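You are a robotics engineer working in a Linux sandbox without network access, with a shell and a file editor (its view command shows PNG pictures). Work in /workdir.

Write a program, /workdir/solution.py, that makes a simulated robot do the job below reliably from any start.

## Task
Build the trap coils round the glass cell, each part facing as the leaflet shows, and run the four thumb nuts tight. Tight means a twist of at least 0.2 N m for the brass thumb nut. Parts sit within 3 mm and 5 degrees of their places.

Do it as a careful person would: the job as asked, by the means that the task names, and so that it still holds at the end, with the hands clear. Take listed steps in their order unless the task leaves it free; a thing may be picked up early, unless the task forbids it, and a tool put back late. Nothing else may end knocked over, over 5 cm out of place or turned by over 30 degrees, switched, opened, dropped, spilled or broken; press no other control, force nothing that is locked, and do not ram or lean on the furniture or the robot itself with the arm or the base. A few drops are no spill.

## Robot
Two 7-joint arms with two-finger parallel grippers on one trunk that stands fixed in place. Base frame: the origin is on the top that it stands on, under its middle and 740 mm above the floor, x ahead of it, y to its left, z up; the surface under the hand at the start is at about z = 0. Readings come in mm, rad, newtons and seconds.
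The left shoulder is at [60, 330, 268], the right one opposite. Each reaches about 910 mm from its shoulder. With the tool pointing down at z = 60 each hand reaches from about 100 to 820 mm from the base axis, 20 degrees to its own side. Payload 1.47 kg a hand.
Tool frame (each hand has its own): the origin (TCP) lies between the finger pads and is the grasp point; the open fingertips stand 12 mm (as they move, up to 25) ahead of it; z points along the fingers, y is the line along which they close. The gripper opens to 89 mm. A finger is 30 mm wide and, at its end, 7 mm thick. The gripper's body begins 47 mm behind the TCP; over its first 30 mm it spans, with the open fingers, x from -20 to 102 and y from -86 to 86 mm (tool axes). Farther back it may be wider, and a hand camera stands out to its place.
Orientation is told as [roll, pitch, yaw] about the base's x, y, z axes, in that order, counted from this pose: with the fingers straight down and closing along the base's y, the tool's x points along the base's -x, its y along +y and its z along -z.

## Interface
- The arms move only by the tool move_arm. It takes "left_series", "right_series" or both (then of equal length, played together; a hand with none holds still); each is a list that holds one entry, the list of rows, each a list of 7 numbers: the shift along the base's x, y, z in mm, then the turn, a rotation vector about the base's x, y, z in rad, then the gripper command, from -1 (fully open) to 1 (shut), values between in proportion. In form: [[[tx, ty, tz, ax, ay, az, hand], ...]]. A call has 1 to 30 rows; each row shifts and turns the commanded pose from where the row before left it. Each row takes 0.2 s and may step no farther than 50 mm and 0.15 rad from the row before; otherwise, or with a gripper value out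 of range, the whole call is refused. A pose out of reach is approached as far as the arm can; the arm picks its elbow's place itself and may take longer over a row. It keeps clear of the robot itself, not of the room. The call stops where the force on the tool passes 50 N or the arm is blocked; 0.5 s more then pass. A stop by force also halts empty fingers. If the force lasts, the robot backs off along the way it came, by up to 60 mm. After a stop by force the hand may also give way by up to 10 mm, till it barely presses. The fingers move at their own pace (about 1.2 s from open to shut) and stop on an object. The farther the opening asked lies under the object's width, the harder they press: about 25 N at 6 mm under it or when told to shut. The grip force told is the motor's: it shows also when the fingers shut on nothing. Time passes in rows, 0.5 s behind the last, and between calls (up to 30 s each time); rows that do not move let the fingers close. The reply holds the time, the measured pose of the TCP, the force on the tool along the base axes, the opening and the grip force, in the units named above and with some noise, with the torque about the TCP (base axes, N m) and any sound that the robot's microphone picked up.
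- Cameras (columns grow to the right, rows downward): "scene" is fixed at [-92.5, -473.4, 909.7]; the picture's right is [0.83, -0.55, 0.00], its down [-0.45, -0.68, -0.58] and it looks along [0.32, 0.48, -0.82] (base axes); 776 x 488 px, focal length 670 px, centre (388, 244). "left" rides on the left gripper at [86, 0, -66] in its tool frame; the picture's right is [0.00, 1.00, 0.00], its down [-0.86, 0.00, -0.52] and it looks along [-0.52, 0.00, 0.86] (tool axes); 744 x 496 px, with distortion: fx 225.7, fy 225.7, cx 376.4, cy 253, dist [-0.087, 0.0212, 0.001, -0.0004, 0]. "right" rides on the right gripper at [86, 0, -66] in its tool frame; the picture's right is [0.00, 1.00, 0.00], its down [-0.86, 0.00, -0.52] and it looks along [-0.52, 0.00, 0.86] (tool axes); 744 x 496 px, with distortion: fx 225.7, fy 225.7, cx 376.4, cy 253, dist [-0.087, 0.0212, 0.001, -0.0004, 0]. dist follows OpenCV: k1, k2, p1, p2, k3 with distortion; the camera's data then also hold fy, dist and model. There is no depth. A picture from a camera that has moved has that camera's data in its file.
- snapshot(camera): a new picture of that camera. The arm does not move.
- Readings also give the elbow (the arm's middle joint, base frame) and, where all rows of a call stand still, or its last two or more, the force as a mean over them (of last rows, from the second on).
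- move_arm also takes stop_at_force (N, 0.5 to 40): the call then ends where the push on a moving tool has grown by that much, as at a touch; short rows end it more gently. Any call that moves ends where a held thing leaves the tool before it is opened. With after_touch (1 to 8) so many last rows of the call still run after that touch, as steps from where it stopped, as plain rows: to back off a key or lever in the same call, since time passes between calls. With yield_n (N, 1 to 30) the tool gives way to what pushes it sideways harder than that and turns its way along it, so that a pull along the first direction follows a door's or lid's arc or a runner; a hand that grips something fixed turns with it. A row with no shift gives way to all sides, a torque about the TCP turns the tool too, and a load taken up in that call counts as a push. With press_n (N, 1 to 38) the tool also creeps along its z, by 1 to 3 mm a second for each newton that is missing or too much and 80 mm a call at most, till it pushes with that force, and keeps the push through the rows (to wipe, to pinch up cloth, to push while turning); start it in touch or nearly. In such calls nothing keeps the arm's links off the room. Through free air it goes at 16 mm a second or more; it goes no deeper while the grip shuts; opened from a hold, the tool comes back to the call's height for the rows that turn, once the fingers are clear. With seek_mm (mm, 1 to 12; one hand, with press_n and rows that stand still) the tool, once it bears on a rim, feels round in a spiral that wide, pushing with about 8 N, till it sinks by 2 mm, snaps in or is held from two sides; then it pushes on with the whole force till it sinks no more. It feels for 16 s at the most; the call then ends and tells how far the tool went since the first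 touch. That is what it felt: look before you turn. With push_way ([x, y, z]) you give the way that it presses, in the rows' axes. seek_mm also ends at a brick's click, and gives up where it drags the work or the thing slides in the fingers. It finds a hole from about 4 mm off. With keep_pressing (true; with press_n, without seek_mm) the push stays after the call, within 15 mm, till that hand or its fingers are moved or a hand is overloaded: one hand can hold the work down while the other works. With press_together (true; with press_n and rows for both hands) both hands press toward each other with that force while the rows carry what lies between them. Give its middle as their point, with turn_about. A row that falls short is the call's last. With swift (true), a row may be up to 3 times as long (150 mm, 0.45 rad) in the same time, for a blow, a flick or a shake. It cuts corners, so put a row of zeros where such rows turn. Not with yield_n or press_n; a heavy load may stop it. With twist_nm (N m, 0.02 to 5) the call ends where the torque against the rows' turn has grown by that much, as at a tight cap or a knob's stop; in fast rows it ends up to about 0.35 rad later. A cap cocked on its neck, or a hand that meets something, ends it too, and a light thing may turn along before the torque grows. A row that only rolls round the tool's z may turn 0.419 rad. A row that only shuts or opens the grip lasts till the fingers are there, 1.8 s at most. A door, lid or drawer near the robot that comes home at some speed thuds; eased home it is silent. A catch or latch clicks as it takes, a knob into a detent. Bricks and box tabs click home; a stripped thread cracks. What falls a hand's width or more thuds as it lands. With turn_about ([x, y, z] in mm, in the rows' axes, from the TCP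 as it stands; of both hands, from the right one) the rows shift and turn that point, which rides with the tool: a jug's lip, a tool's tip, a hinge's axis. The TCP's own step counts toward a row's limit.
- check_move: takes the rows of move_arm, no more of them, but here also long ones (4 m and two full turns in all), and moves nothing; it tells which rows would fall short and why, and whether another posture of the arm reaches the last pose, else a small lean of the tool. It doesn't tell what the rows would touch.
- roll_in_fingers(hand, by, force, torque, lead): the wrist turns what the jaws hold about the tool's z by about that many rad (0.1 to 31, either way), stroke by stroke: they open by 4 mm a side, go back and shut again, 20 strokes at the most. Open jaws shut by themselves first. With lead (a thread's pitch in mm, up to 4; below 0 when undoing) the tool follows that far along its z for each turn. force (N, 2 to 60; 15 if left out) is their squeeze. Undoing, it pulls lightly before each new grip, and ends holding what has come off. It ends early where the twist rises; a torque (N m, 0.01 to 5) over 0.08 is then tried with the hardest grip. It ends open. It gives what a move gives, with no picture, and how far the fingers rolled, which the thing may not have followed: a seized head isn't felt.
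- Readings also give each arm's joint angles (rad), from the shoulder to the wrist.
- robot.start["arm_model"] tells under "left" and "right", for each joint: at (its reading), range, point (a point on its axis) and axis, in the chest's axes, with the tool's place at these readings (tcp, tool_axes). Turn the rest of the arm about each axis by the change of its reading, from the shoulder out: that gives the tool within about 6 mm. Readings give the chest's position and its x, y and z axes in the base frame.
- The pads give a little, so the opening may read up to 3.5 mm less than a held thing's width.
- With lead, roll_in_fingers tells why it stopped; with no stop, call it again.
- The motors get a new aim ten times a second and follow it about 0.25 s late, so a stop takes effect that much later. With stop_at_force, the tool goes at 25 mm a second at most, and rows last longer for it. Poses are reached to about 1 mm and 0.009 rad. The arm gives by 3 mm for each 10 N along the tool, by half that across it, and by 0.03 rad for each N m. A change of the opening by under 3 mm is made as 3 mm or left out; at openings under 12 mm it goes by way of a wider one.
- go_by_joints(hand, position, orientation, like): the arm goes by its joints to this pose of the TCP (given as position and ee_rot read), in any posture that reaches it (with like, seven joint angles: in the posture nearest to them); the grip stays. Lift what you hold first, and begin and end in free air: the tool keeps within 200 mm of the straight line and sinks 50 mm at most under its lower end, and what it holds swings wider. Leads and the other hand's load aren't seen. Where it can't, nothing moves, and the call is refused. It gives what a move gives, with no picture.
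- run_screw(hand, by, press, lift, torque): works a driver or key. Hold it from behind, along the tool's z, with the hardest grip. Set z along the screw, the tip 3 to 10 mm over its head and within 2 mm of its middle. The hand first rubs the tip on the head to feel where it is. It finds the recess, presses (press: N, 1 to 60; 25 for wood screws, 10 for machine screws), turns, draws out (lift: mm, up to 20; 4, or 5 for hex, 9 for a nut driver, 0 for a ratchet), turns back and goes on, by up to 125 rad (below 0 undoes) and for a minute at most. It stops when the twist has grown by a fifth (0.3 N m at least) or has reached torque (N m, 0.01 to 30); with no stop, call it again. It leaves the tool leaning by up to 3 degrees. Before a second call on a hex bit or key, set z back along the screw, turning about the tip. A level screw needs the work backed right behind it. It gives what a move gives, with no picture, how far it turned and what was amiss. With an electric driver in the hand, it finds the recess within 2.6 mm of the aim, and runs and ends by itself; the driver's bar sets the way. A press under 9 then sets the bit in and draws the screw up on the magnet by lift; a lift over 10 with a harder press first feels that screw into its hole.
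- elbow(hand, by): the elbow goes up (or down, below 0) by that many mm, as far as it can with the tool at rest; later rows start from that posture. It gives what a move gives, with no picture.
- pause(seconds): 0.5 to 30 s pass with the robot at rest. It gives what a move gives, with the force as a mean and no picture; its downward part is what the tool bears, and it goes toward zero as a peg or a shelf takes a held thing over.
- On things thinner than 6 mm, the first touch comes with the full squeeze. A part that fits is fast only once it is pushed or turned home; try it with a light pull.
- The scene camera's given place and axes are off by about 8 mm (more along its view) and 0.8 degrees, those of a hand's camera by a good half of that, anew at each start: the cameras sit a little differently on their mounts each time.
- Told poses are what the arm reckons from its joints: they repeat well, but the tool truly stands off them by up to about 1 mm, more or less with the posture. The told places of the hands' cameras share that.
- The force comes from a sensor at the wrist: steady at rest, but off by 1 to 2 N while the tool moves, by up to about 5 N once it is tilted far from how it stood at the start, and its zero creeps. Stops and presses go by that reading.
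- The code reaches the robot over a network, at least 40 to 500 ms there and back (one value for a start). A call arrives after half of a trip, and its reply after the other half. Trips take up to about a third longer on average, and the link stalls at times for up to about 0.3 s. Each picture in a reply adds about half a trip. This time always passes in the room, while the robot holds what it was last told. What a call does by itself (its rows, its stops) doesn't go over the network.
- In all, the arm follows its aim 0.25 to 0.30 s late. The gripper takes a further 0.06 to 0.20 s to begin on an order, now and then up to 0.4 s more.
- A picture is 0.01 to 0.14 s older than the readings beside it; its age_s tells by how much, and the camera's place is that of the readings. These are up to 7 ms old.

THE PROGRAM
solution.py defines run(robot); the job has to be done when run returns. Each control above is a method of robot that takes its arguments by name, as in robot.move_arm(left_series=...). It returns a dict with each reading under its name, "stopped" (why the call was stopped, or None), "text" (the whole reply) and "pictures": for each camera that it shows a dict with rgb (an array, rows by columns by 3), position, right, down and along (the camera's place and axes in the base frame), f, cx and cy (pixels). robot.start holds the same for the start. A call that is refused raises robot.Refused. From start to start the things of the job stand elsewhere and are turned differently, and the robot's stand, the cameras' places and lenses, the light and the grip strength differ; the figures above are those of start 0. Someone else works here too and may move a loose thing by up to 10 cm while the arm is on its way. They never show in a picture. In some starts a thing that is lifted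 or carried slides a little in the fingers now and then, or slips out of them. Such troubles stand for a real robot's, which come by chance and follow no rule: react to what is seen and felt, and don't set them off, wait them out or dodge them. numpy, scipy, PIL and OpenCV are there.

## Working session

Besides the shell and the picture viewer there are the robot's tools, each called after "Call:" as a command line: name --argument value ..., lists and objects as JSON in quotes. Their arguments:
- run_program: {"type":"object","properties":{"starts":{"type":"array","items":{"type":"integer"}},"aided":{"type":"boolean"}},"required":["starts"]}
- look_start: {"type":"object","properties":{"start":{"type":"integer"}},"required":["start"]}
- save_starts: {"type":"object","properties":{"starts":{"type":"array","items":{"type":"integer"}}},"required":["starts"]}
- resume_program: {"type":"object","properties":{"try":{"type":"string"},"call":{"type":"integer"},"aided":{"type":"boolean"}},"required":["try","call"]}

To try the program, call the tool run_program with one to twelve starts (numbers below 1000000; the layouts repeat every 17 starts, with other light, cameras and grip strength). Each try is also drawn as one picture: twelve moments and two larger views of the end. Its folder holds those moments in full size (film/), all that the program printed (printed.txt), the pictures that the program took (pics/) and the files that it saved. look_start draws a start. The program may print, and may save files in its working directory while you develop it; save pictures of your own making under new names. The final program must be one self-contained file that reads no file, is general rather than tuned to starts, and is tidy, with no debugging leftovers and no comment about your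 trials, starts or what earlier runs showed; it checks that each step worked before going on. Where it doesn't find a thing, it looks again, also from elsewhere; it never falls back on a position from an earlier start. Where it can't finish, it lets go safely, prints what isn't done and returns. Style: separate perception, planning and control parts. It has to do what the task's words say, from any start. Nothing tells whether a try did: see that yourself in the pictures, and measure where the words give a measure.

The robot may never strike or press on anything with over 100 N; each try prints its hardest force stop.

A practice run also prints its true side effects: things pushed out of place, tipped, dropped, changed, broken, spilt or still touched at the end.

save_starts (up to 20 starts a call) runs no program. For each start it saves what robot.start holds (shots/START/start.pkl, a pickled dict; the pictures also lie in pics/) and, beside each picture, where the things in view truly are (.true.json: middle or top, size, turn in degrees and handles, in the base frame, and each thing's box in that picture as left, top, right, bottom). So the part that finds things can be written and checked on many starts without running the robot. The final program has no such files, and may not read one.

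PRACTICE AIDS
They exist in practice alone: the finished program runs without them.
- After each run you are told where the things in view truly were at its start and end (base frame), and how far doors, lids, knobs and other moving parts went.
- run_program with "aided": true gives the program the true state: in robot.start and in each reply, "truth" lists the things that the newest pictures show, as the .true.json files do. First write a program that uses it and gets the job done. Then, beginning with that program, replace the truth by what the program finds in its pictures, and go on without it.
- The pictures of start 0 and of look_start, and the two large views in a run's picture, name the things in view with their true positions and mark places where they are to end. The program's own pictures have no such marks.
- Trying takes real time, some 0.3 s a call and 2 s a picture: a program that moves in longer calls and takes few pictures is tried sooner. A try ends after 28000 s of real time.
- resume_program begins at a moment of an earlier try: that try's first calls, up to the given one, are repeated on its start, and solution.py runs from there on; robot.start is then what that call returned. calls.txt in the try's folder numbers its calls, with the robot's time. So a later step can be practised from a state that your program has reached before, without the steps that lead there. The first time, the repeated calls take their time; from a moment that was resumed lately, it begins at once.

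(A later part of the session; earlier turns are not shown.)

View /workdir/pics/t.png

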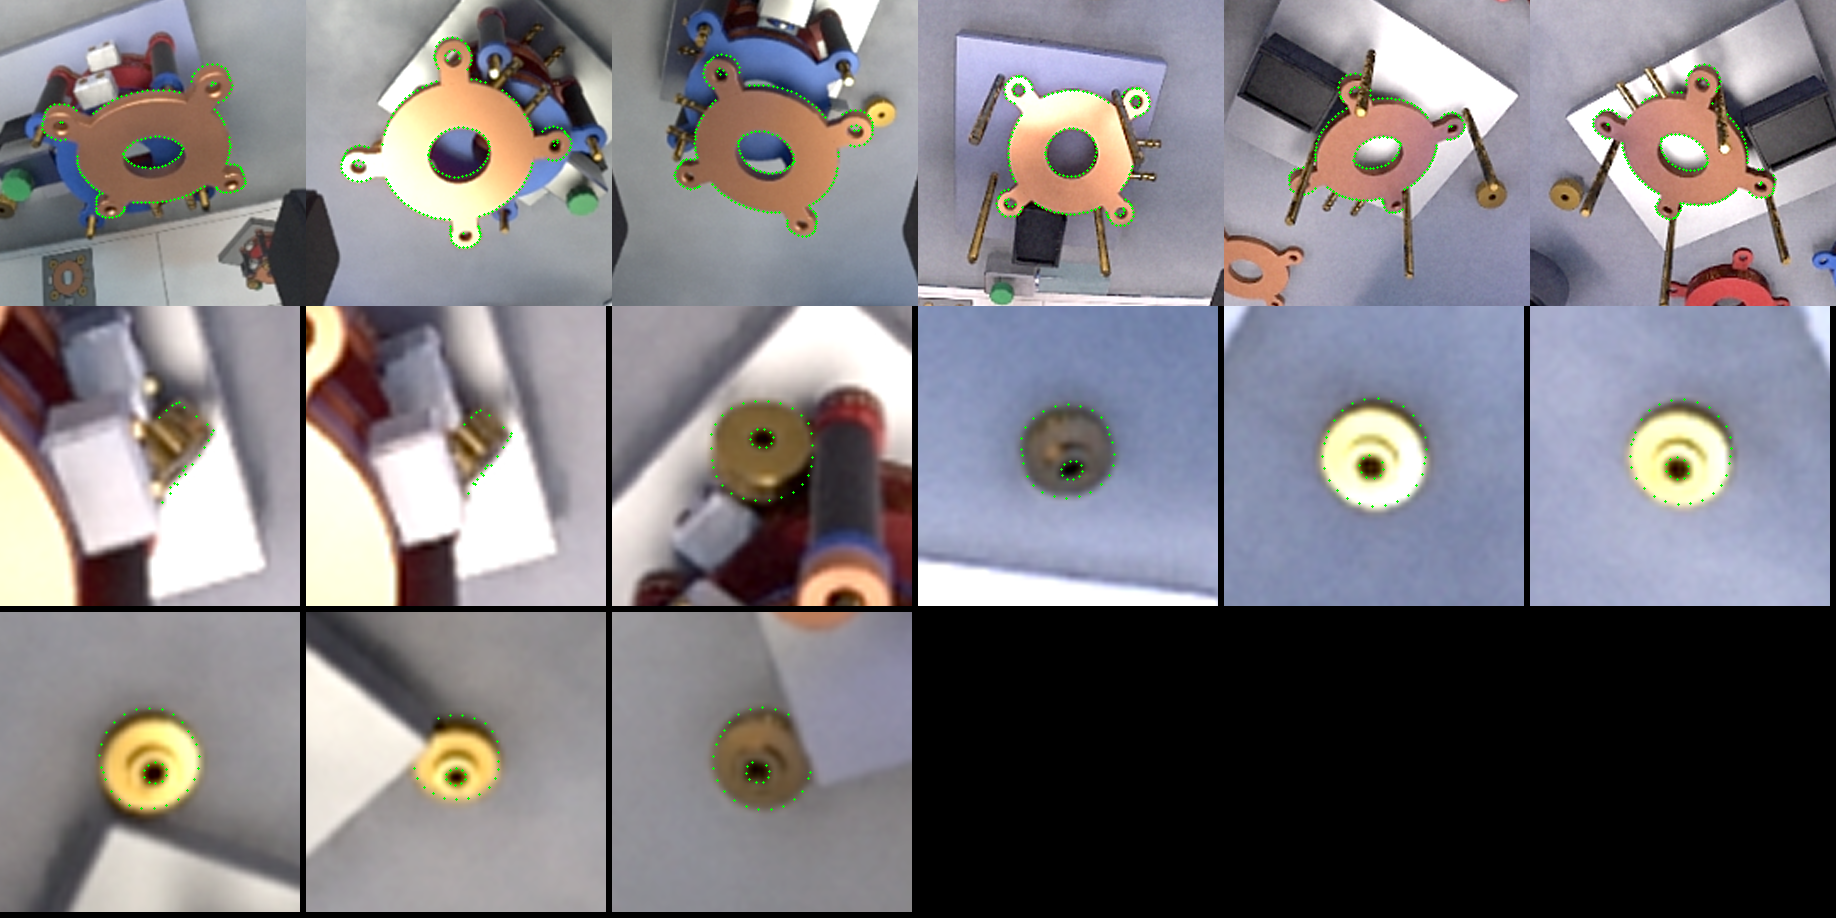

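```bash
cd /workdir; wc -l dev/p*.py dev/dbg.py; cat dev/build.sh; cat dev/p1.py
```

```text
run 019: first 12-start aided run of the fixed pipeline (failures list, tighten pass, confirm)
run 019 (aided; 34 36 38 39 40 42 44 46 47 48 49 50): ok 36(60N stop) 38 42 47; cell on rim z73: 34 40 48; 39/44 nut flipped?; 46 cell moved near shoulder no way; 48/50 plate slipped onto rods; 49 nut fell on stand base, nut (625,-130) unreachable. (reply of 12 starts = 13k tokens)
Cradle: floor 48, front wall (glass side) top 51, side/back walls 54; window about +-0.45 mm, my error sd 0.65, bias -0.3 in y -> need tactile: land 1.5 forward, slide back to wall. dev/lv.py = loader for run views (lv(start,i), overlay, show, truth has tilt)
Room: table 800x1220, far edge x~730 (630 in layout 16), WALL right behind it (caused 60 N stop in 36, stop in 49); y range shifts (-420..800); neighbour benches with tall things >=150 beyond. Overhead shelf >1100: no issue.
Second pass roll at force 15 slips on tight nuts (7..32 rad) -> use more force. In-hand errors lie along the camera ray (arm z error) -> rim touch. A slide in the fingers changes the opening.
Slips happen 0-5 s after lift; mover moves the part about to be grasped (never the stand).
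  296 dev/p1.py
  286 dev/p2.py
  445 dev/p3.py
  298 dev/p4.py
  130 dev/p5.py
  484 dev/p6.py
   78 dev/dbg.py
 2017 total
#!/bin/sh
# usage: build.sh [extra files]; no argument gives the clean solution
cd /workdir/dev; (for i in 1 2 3 4 5 6; do cat p$i.py; [ $i = 6 ] || echo; done; for f in "$@"; do cat $f; done) > ../solution.py; python3 -m py_compile ../solution.py && rm -rf ../__pycache__ && wc -l ../solution.py
"""Builds the trap coils round the glass cell and runs the four thumb nuts tight.

The file has four parts: the shapes of the things and of the hand, perception (finding and
measuring things in the hand cameras' pictures), planning (grasps, clearance and routes) and
control (moving the arms and doing the job step by step). Lengths are mm, angles rad.
"""
import heapq
import math
import re
from collections import namedtuple
from contextlib import suppress
from functools import lru_cache, reduce
from itertools import count, product

import cv2
import numpy as np
from scipy import ndimage
from scipy.spatial.transform import Rotation

# =============================================================================================
# Shapes
# =============================================================================================

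UP = np.array([0.0, 0.0, 1.0])
TURN = 2 * math.pi


def spin(vector):
    return Rotation.from_rotvec(vector).as_matrix()


def spin_of(matrix):
    return Rotation.from_matrix(matrix).as_rotvec()


def about_z(angle):
    return spin([0.0, 0.0, angle])


def unit(vectors):
    return vectors / (np.linalg.norm(vectors, axis=-1, keepdims=True) + 1e-12)


def wrap(angle):
    return (angle + math.pi) % TURN - math.pi


def flat_distance(a, b):
    return math.hypot(a[0] - b[0], a[1] - b[1])


class Pose:
    """A rigid placement: the axes R (as columns) and the origin t."""

    def __init__(self, t=(0.0, 0.0, 0.0), R=None):
        self.t = np.array(t, float)
        self.R = np.eye(3) if R is None else np.array(R, float)

    def __matmul__(self, other):
        return Pose(self.apply(other.t), self.R @ other.R)

    def inverse(self):
        return Pose(-self.t @ self.R, self.R.T)

    def apply(self, points):
        return np.asarray(points, float) @ self.R.T + self.t

    def local(self, points):
        return (np.asarray(points, float) - self.t) @ self.R

    def shifted(self, by):
        return Pose(self.t + by, self.R)

    def turned(self, vector, pivot):
        turn = spin(vector)
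        return Pose(pivot + turn @ (self.t - pivot), turn @ self.R)

    @property
    def axis(self):
        return self.R[:, 2]

    @property
    def yaw(self):
        return math.atan2(self.R[1, 0], self.R[0, 0])

    @property
    def tilt(self):
        return math.acos(np.clip(self.R[2, 2], -1.0, 1.0))


def spaced(low, high, step):
    return np.linspace(low, high, max(2, math.ceil((high - low) / step) + 1))


def slab_span(start, ways, half):
    """Where along each ray it enters and leaves the slab from -half to half."""
    ways = np.where(np.abs(ways) < 1e-9, 1e-9, ways)
    first, second = (-half - start) / ways, (half - start) / ways
    return np.minimum(first, second), np.maximum(first, second)


class Box:
    """A block between two corners. Only exact shapes are used for measuring."""

    def __init__(self, low, high, colour=None, exact=True, frame=Pose()):
        low, high = np.array(low, float), np.array(high, float)
        self.pose, self.half = frame @ Pose((low + high) / 2), (high - low) / 2
        self.colour, self.exact = colour, exact
        self.size = float(np.linalg.norm(self.half))

    def outline(self, eye, step):
        """Points on the outline as seen from eye, its direction there, and a way outward."""
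        found = [np.zeros((0, 9))]
        for axis in range(3):
            a, b = (axis + 1) % 3, (axis + 2) % 3
            count = int(np.clip(2 * self.half[axis] / step, 2, 40))
            for side_a, side_b in ((1, 1), (1, -1), (-1, 1), (-1, -1)):
                if (eye[a] * side_a > self.half[a]) != (eye[b] * side_b > self.half[b]):
                    edge = np.zeros((count, 9))
                    edge[:, axis] = ((np.arange(count) + 0.5) * 2 / count - 1) * self.half[axis]
                    edge[:, a], edge[:, b] = side_a * self.half[a], side_b * self.half[b]
                    edge[:, 3 + axis], edge[:, 6 + a], edge[:, 6 + b] = 1, side_a, side_b
                    found.append(edge)
        return np.hsplit(np.vstack(found), 3)

    def entry(self, eye, ways):
        """The multiple of each way at which its ray from eye meets the shape, or infinity."""
        enter, leave = slab_span(eye, ways, self.half)
        enter, leave = enter.max(axis=1), leave.min(axis=1)
        return np.where((enter < leave) & (leave > 0), enter, np.inf)

    def surface(self, step):
        grid = np.stack(np.meshgrid(*[spaced(-h, h, step) for h in self.half]), -1).reshape(-1, 3)
        return grid[(np.abs(grid) > self.half - 1e-6).any(axis=1)]


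class Tube:
    """An upright cylinder, with or without a bore. It answers the same questions as Box."""

    def __init__(self, x, y, radius, low, high, colour=None, bore=0.0, exact=True):
        self.pose, self.half = Pose((x, y, (low + high) / 2)), (high - low) / 2
        self.radius, self.bore, self.colour, self.exact = radius, bore, colour, exact
        self.size = math.hypot(radius, self.half)

    def outline(self, eye, step):
        found = [np.zeros((0, 9))]
        for radius, outward in ((self.radius, 1), (self.bore, -1))[:2 if self.bore else 1]:
            angles = np.linspace(0, TURN, int(np.clip(TURN * radius / step, 10, 100)), False)
            radial = np.stack([np.cos(angles), np.sin(angles), 0 * angles], 1)
            along = np.cross(UP, radial)
            wall_seen = (radial @ eye - radius) * outward > 0
            for end in (1, -1):
                rim = np.hstack([radius * radial + end * self.half * UP, along,
                                 outward * radial + end * UP])
                found.append(rim[wall_seen != (eye[2] * end > self.half)])
        away = math.hypot(eye[0], eye[1])
        if self.radius < min(away, 3 * self.half):
            count = int(np.clip(2 * self.half / step, 2, 30))
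            heights = ((np.arange(count) + 0.5) * 2 / count - 1) * self.half
            for side in (1, -1):
                angle = math.atan2(eye[1], eye[0]) + side * math.acos(self.radius / away)
                radial = np.array([math.cos(angle), math.sin(angle), 0.0])
                wall = np.tile([*self.radius * radial, *UP, *radial], (count, 1))
                wall[:, 2] = heights
                found.append(wall)
        return np.hsplit(np.vstack(found), 3)

    def entry(self, eye, ways):
        enter, leave = slab_span(eye[2], ways[:, 2], self.half)
        rate = ways[:, 0] ** 2 + ways[:, 1] ** 2 + 1e-12
        nearest = -(ways[:, :2] @ eye[:2]) / rate
        miss = eye[:2] @ eye[:2] - nearest ** 2 * rate
        within = np.sqrt(np.maximum(self.radius ** 2 - miss, 0) / rate)
        enter, leave = np.maximum(enter, nearest - within), np.minimum(leave, nearest + within)
        hit = (enter < leave) & (leave > 0)
        if self.bore:
            hollow = np.sqrt(np.maximum(self.bore ** 2 - miss, 0) / rate)
            in_bore = np.abs(enter - nearest) < hollow
            enter = np.where(in_bore, nearest + hollow, enter)
            hit &= enter < leave
        return np.where(hit, enter, np.inf)

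    def surface(self, step):
        found = []
        for radius in spaced(self.bore, self.radius, step):
            angles = np.linspace(0, TURN, max(8, math.ceil(TURN * radius / step)), False)
            wall = radius in (self.bore, self.radius)
            for z in spaced(-self.half, self.half, step if wall else np.inf):
                found.append(np.stack([radius * np.cos(angles), radius * np.sin(angles),
                                       z + 0 * angles], 1))
        return np.vstack(found)


class Kind:
    """What a thing is made of. Its frame lies in its underside when it stands upright."""

    def __init__(self, name, shapes, height, grain=3.0):
        self.name, self.shapes, self.height = name, shapes, height
        self.points = np.vstack([s.pose.apply(s.surface(grain)) for s in shapes])
        self.middle = height / 2 * UP
        self.size = float(np.linalg.norm(self.points - self.middle, axis=1).max())


class Thing:
    def __init__(self, kind, pose):
        self.kind, self.pose = kind, pose

    @property
    def middle(self):
        return self.pose.apply(self.kind.middle)

    @property
    def points(self):
        return self.pose.apply(self.kind.points)

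    @property
    def top(self):
        return self.points[:, 2].max()


RODS = [(40.0, -40.0), (-40.0, 40.0), (-40.0, -40.0), (40.0, 40.0)]
ROD_TOP = 113.4
BASE_TOP = 21.0
BOARD_TOP = 8.0
NUT_RESTING, NUT_TIGHT = 110.5, 105.0


def ring_shapes(colour, radius, height, ears):
    shapes = [Tube(0, 0, radius, 0, height, colour, bore=18.0)]
    for x, y in RODS:
        shapes.append(Tube(x, y, 9.25, *ears, colour, bore=4.15))
        shapes.append(Tube(0.8 * x, 0.8 * y, 8.5, *ears, colour, exact=False))
    return shapes


def coil_kind(colour, ears):
    connector = Box((43, -11, 3), (58, 11, 16), "white", exact=False)
    return Kind(f"{colour} coil", ring_shapes(colour, 44.0, 19.0, ears) + [connector], 19.0)


BARBS = [Box((-62, y - 3, 1.5), (-42, y + 3, 6.5), "barb", exact=False) for y in (-12, 12)]
PLATE = Kind("copper plate", ring_shapes("copper", 43.6, 8.0, (0, 8)) + BARBS, 8.0)
RED_COIL = coil_kind("red", (0, 4.5))
BLUE_COIL = coil_kind("blue", (14.2, 18.8))
RINGS = (PLATE, RED_COIL, BLUE_COIL)
CELL = Kind("glass cell", [Tube(0, 5.5, 10.6, 34.6, 43.8, "green"),
                           Box((-14.5, -23.2, 0), (14.5, 23.2, 29.4), "steel"),
                           Box((-10.9, -94.3, 4.2), (10.9, -27.3, 25.9), "glass")], 44.0)
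SPACER = Kind("spacer", [Tube(0, 0, 7.85, 0.2, 57.8, "black")], 58.0, 2.0)
NUT = Kind("thumb nut", [Tube(0, 0, 12.9, 5.4, 14.7, "brass"), Tube(0, 0, 7.6, 0.2, 5.4, "brass"),
                         Tube(0, 0, 3.0, 14.7, 14.9, "hole"), Tube(0, 0, 3.0, 0, 0.2, "hole")],
           15.0, 2.0)
ROUND = (SPACER, NUT)
PARTS = (*RINGS, CELL, *ROUND)
STAND = Kind("stand", [Tube(x, y, 2.9, BASE_TOP, ROD_TOP, "rod") for x, y in RODS]
             + [Box((-18.8, 47, BASE_TOP), (18.8, 101.5, 54), "black"),
                Box((-71.5, -65.5, 0), (71.5, 107.5, BASE_TOP), exact=False)], ROD_TOP, 4.0)
BOARD = Kind("peg board", [Box((-52, -105, BOARD_TOP - 0.5), (52, 105, BOARD_TOP), "white")]
             + [Tube(25, y, 2.0, BOARD_TOP, 24, "peg", exact=False) for y in (-78, -26, 26, 78)],
             24.0, 4.0)
LEAFLET = Kind("leaflet", [
    Box((-1, -210, 0), (0, 210, 297), "paper", frame=Pose(R=spin([0, 0.47, 0]))),
    Box((0, -210, 0), (1, 210, 270), exact=False, frame=Pose((193, 0, 0), spin([0, -0.22, 0])))],
    265.0, 4.0)
ROBOT_BODY = Kind("robot", [Tube(0, 0, 50, 0, 500, exact=False)]
                  + [Tube(60, y, radius, 0, top, exact=False)
                     for y in (330, -330) for radius, top in ((46, 330), (63, 10))], 500.0, 4.0)

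DOWNWARD = np.diag([-1.0, 1.0, -1.0])
FULL_OPENING = 88.8


def fingertip(opening):
    """How far the fingertips stand ahead of the TCP at this opening."""
    return math.sqrt(55.0 ** 2 - (opening / 2 - 8.9) ** 2) - 30.04


def finger_boxes(opening):
    """The two fingers with their linkage, in the tool frame."""
    tip, inner = fingertip(opening), opening / 2
    knuckle = np.interp(opening, (27, 53, 89), (62, 73, 86))
    boxes = []
    for side in (1, -1):
        for wide, near, far, back, front in ((15, inner, inner + 7, tip - 11, tip),
                                             (15, inner, inner + 12.5, tip - 45, tip - 11),
                                             (15, inner, inner + 30, tip - 65, tip - 40),
                                             (18, inner, knuckle, -85, tip - 55)):
            near, far = sorted((side * near, side * far))
            boxes.append(Box((-wide, near, back), (wide, far, front)))
    return boxes


PALM_BOXES = [Box((-24, -53, -85), (24, 53, -47)), Box((-38, -53, -160), (38, 53, -80))]
CAMERA_BOXES = [Box((70, -16, -88), (104, 16, -53)), Box((20, -20, -160), (104, 20, -85))]
WRIST_TUBE = Tube(0, 0, 48, -290, -160)
```

```bash
cd /workdir; cat dev/p2.py
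```

```text
# =============================================================================================
# Perception: pictures, outlines and fits
# =============================================================================================

def ramp(values, zero, one):
    return np.clip((values - zero) / (one - zero), 0.0, 1.0)


# How much a tone looks like each surface. A tone is log(red / green), log(green / blue) and
# log brightness, all taken against the grey of the table in the same picture.
LIKENESS = {
    "red": lambda u, v, b: ramp(u - np.abs(v), 0.15, 0.5),
    "blue": lambda u, v, b: ramp(np.minimum(-u, -v), 0.12, 0.3),
    "green": lambda u, v, b: ramp(np.minimum(-u, v), 0.05, 0.25),
    "copper": lambda u, v, b: ramp(np.minimum(2 * u, v), 0.08, 0.26) * ramp(u - v, 0.5, 0.25),
    "brass": lambda u, v, b: ramp(v - 0.8 * np.abs(u), 0.06, 0.24) * ramp(u, -0.25, -0.1),
    "rod": lambda u, v, b: ramp(u + v, 0.05, 0.4),
    "barb": lambda u, v, b: ramp(u + v - 0.5 * np.minimum(b, 0), 0.0, 0.6),
    "glass": lambda u, v, b: ramp(-u, 0.02, 0.12) * ramp(np.abs(v), 0.35, 0.2),
    "black": lambda u, v, b: ramp(b, 0.2, -1.2) * ramp(np.hypot(u, v), 0.45, 0.2),
    "hole": lambda u, v, b: ramp(b, 0.6, -1.8),
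    "peg": lambda u, v, b: ramp(b, 0.7, -0.3),
    "white": lambda u, v, b: ramp(b, -0.1, 0.4) * ramp(np.hypot(u, v), 0.3, 0.18),
    "paper": lambda u, v, b: ramp(b, -0.5, 0.5),
    "table": lambda u, v, b: ramp(np.hypot(u, v), 0.25, 0.15) * ramp(b, -1.0, -0.6),
}

Edges = namedtuple("Edges", "points slopes misses strength contrast colours")


class Camera:
    """A hand camera.

    Its correction is the pose that it truly has within the told one; its shift brings what its
    arm reckons into line with what the other arm does.
    """

    def __init__(self):
        self.correction = Pose()
        self.shift = np.zeros(3)


class View:
    """One picture of a hand camera, taken with the tool at this pose and opening."""

    def __init__(self, picture, camera, tool, opening):
        axes = np.stack([picture[key] for key in ("right", "down", "along")], 1)
        self.told = Pose(picture["position"], Rotation.from_matrix(axes).as_matrix())
        self.camera, self.tool = camera, tool
        self.focal = np.array([picture["f"], picture.get("fy", picture["f"])], float)
        self.centre = np.array([picture["cx"], picture["cy"]], float)
        self.distortion = [float(k) for k in picture.get("dist", [0.0] * 5)]
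        self.image = cv2.GaussianBlur(np.asarray(picture["rgb"], np.float32), (0, 0), 0.6)
        self.free = self._free_of_hand(tool, opening)
        self.grey = self._table_grey()

    @property
    def pose(self):
        return (self.told @ self.camera.correction).shifted(self.camera.shift)

    def _pixels(self, points):
        depth = np.maximum(points[..., 2], 1e-3)
        x, y = np.clip(points[..., 0] / depth, -3, 3), np.clip(points[..., 1] / depth, -3, 3)
        k1, k2, p1, p2, k3 = self.distortion
        r2 = x * x + y * y
        scale = 1 + r2 * (k1 + r2 * (k2 + r2 * k3))
        u = x * scale + 2 * p1 * x * y + p2 * (r2 + 2 * x * x)
        v = y * scale + p1 * (r2 + 2 * y * y) + 2 * p2 * x * y
        return np.stack([u, v], -1) * self.focal + self.centre

    def project(self, points):
        return self._pixels(self.pose.local(points))

    def _free_of_hand(self, tool, opening):
        free = np.zeros(self.image.shape[:2], np.uint8)
        free[4:-4, 4:-4] = 1
        for box in finger_boxes(opening) + PALM_BOXES[:1]:
            pixels = self.project((tool @ box.pose).apply(box.surface(15.0)))
            cv2.fillConvexPoly(free, cv2.convexHull(pixels.astype(np.int32)), 0)
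        return cv2.erode(free, np.ones((5, 5), np.uint8))

    def _table_grey(self):
        x, y = np.meshgrid(np.arange(100, 500, 10.0), np.arange(-520, 520, 10.0))
        pixels = self.project(np.stack([x, y, 0 * x], -1))
        colours = self.sample(pixels)[self.shows(pixels)]
        return np.median(colours if len(colours) > 100 else self.image[self.free > 0], axis=0)

    def shows(self, pixels):
        column = np.clip(pixels[..., 0], 0, self.free.shape[1] - 1).astype(int)
        row = np.clip(pixels[..., 1], 0, self.free.shape[0] - 1).astype(int)
        return self.free[row, column] > 0

    def sample(self, pixels, mode=cv2.INTER_LINEAR):
        return cv2.remap(self.image, pixels.astype(np.float32), None, mode,
                         borderMode=cv2.BORDER_REPLICATE)

    def tones(self, colours):
        logs = np.log((np.maximum(colours, 0) + 8) / (self.grey + 8))
        red, green, blue = logs[..., 0], logs[..., 1], logs[..., 2]
        return red - green, green - blue, (red + green + blue) / 3


def first_met(things, eye, points):
    """At what multiple of the way to each point its ray first meets a thing, and the colour there."""
    entries, colours = np.full(len(points), np.inf), np.full(len(points), None)
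    for thing in things:
        for shape in thing.kind.shapes:
            pose = thing.pose @ shape.pose
            entry = shape.entry(pose.local(eye), (points - eye) @ pose.R)
            colours[entry < entries] = shape.colour
            entries = np.minimum(entries, entry)
    return entries, colours


def hidden_by(things, eye, points):
    """Which of the points lie behind one of the things."""
    target = points.mean(axis=0)
    spread, way = np.linalg.norm(points - target, axis=1).max(), target - eye

    def in_the_way(thing):
        share = np.clip((thing.middle - eye) @ way / (way @ way), 0, 1)
        return np.linalg.norm(eye + share * way - thing.middle) < thing.kind.size + spread

    return first_met(filter(in_the_way, things), eye, points)[0] < 0.995


def outline(thing, view, others, cues):
    """The visible outline of a thing: points, the outward normal there, and the colours.

    It is that of the exact shapes, or with cues that of the shapes that are only cues.
    """
    shapes = thing.kind.shapes
    eye = thing.pose.local(view.pose.t)
    step = 2.5 * np.linalg.norm(eye - thing.kind.middle) / view.focal[0]
    points, normals, colours = [], [], []
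    for shape in shapes:
        if shape.colour and shape.exact != cues:
            spots, along, outward = shape.outline(shape.pose.local(eye), step)
            across = unit(np.cross(spots - shape.pose.local(eye), along))
            across *= np.sign(np.sum(across * outward, axis=1, keepdims=True))
            points.append(shape.pose.apply(spots))
            normals.append(across @ shape.pose.R.T)
            colours += [shape.colour] * len(spots)
    points, normals, colours = np.vstack(points), np.vstack(normals), np.array(colours)
    keep = view.shows(view.project(thing.pose.apply(points)))
    ways = points + 0.3 * normals - eye
    for shape in shapes:
        entry = shape.entry(shape.pose.local(eye), ways @ shape.pose.R)
        keep &= np.where(colours == shape.colour, np.isinf(entry), entry > 0.995)
    points, normals = thing.pose.apply(points[keep]), normals[keep] @ thing.pose.R.T
    others = [other for other in others if other is not thing]
    seen = ~hidden_by(others, view.pose.t, points) if len(points) else np.zeros(0, bool)
    return points[seen], normals[seen], colours[keep][seen]


def trace(thing, view, others, reach, cues=False):
    """Looks for the picture's edge within about reach pixels of each point of the outline.

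    misses tell how far outward it lies, slopes how the outline moves with the point (pixels
    per mm), and contrast how much more the inside looks like the thing than the outside.
    """
    points, normals, colours = outline(thing, view, others, cues)
    if not len(points):
        return Edges(points, points, *[np.zeros(0)] * 3, colours)
    pixels = view.project(points)
    jacobian = np.stack([view.project(points + 0.1 * axis) - pixels for axis in np.eye(3)], 2) * 10
    along = np.einsum("nij,nj->ni", jacobian, np.cross(points - view.pose.t, normals))
    across = unit(along[:, ::-1] * [1, -1])
    across *= np.sign(np.einsum("ni,nij,nj->n", across, jacobian, normals))[:, None]
    slopes = np.einsum("ni,nij->nj", across, jacobian)

    stride = 0.25 if reach < 2 else 0.5
    near, far = round(0.5 / stride), round(1.5 / stride)
    offsets = stride * np.arange(-round(2.5 * reach / stride) - far,
                                 round(2.5 * reach / stride) + far + 1)
    profiles = view.sample(pixels[:, None] + offsets[:, None] * across[:, None], cv2.INTER_CUBIC)
    likeness = np.zeros(profiles.shape[:2])
    for colour in set(colours) & set(LIKENESS):
        likeness[colours == colour] = LIKENESS[colour](*view.tones(profiles[colours == colour]))
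    contrast = likeness[:, :-2 * far] - likeness[:, 2 * far:]
    profiles, offsets = profiles[:, far - near:near - far], offsets[far:-far]
    steepness = np.linalg.norm(profiles[:, 2 * near:] - profiles[:, :-2 * near], axis=2)
    before, middle, after = steepness[:, :-2], steepness[:, 1:-1], steepness[:, 2:]
    merit = middle * ((middle >= before) & (middle > after))
    merit *= np.maximum(contrast[:, 1:-1] + 0.15, 0.03) * np.exp(-0.5 * (offsets[1:-1] / reach) ** 2)
    best = np.arange(len(points)), merit.argmax(axis=1)
    bend = np.minimum(before[best] - 2 * middle[best] + after[best], -1e-6)
    misses = offsets[1:-1][best[1]] + stride * np.clip((before - after)[best] / bend / 2, -1, 1)
    strength = ramp(middle[best], 3, 10) * (merit[best] > 0)
    return Edges(points, slopes, misses, strength, contrast[:, len(offsets) // 2], colours)


def robust_step(rows, misses, weights, spread, so_far, reach):
    """The step that best explains the misses, where all steps together stay within spread."""
    rows = rows * spread
    prior = np.divide(so_far, spread, out=np.zeros(len(spread)), where=spread > 0)
    step = np.zeros(len(spread))
    for scale in (1.5, 0.8, 0.5, 0.4):
        trust = weights / (1 + ((misses - rows @ step) / (scale * reach)) ** 2)
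        step = np.linalg.solve(rows.T @ (rows * trust[:, None]) + np.eye(len(spread)),
                               rows.T @ (trust * misses) - prior)
    return step * spread


def motion_rows(edges, pivot, axes):
    """How the outline moves with a shift along these axes and a turn about them at pivot."""
    return np.hstack([edges.slopes @ axes, np.cross(edges.points - pivot, edges.slopes) @ axes])


# How far a fit may move a thing: shifts along x, y and z, then turns about them.
ON_LEVEL = (20, 20, 0, 0, 0, 0.3)
ANY_WAY = (20, 20, 20, 0.3, 0.3, 0.3)


def fit(thing, views, others, spread, reaches=(4, 2.5, 1.5, 1, 1), axes=np.eye(3)):
    """Moves the thing until its outline lies on the edges in the pictures."""
    spread, so_far = np.array(spread, float), np.zeros(6)
    for reach in reaches:
        traces = [trace(thing, view, others, reach) for view in views]
        rows = np.vstack([motion_rows(edges, thing.middle, axes) for edges in traces])
        step = robust_step(rows, np.concatenate([edges.misses for edges in traces]),
                           np.concatenate([edges.strength for edges in traces]),
                           spread, so_far, reach)
        thing.pose = thing.pose.turned(axes @ step[3:], thing.middle).shifted(axes @ step[:3])
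        so_far += step


def match(thing, views, others):
    """The share of the thing's visible outline that the pictures bear out, and its length."""
    marks = []
    for view in views:
        edges = trace(thing, view, others, 1.5)
        coloured = np.where(edges.colours == "steel", 1.0, 0.4 + ramp(edges.contrast, 0, 0.35) * 0.6)
        marks.append(edges.strength * coloured * np.exp(-0.5 * (edges.misses / 0.7) ** 2))
    marks = np.concatenate(marks)
    return float(marks.sum()) / (len(marks) + 5), len(marks)


def refit(thing, views, others, tight, loose, axes=np.eye(3)):
    """The thing fitted within the tight spread, unless the loose one is clearly better."""
    others = [other for other in others if other is not thing]
    near, far = Thing(thing.kind, thing.pose), Thing(thing.kind, thing.pose)
    fit(near, views, others, tight, (2.5, 1.5, 1, 1), axes)
    fit(far, views, others, loose, (10, 7, 4, 2.5, 1.5, 1, 1), axes)
    near_match, far_match = match(near, views, others)[0], match(far, views, others)[0]
    return (far, far_match) if far_match > near_match + 0.12 else (near, near_match)


def nearest_views(point, views, count):
    """The views that show this point from nearest."""
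    showing = [view for view in views if view.shows(view.project(point))]
    return sorted(showing, key=lambda view: np.linalg.norm(view.pose.t - point))[:count]


def calibrate(camera, views, things, others, reaches):
    """Finds how the camera sits on its mount, along with the places of the things."""
    spread = np.array([5, 5, 5, 0.012, 0.012, 0.012] + [*ON_LEVEL] * len(things), float)
    so_far = np.zeros(len(spread))
    so_far[:6] = [*camera.correction.t, *spin_of(camera.correction.R)]
    for reach in reaches:
        rows, traces = [], []
        for index, thing in enumerate(things, 1):
            for view in nearest_views(thing.middle, views, len(views)):
                edges = trace(thing, view, others, reach)
                block = np.zeros((len(edges.points), len(spread)))
                block[:, :6] = -motion_rows(edges, view.pose.t, view.pose.R)
                block[:, 6 * index:6 * index + 6] = motion_rows(edges, thing.middle, np.eye(3))
                rows.append(block)
                traces.append(edges)
        if not traces:
            return
        step = robust_step(np.vstack(rows), np.concatenate([edges.misses for edges in traces]),
                           np.concatenate([edges.strength for edges in traces]),
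                           spread, so_far, reach)
        so_far += step
        camera.correction = camera.correction @ Pose(step[:3], spin(step[3:6]))
        for thing, move in zip(things, step[6:].reshape(-1, 6)):
            thing.pose = thing.pose.turned(move[3:], thing.middle).shifted(move[:3])


def reading_offset(views):
    """How far the tool stands, level, off its reading, where the camera's told place is right."""
    rows = np.vstack([np.hstack([view.tool.R, np.eye(3)[:, :2]]) for view in views])
    gaps = np.concatenate([view.told.t - view.tool.t for view in views])
    return np.append(np.linalg.lstsq(rows, gaps, rcond=None)[0][3:], 0.0)
```

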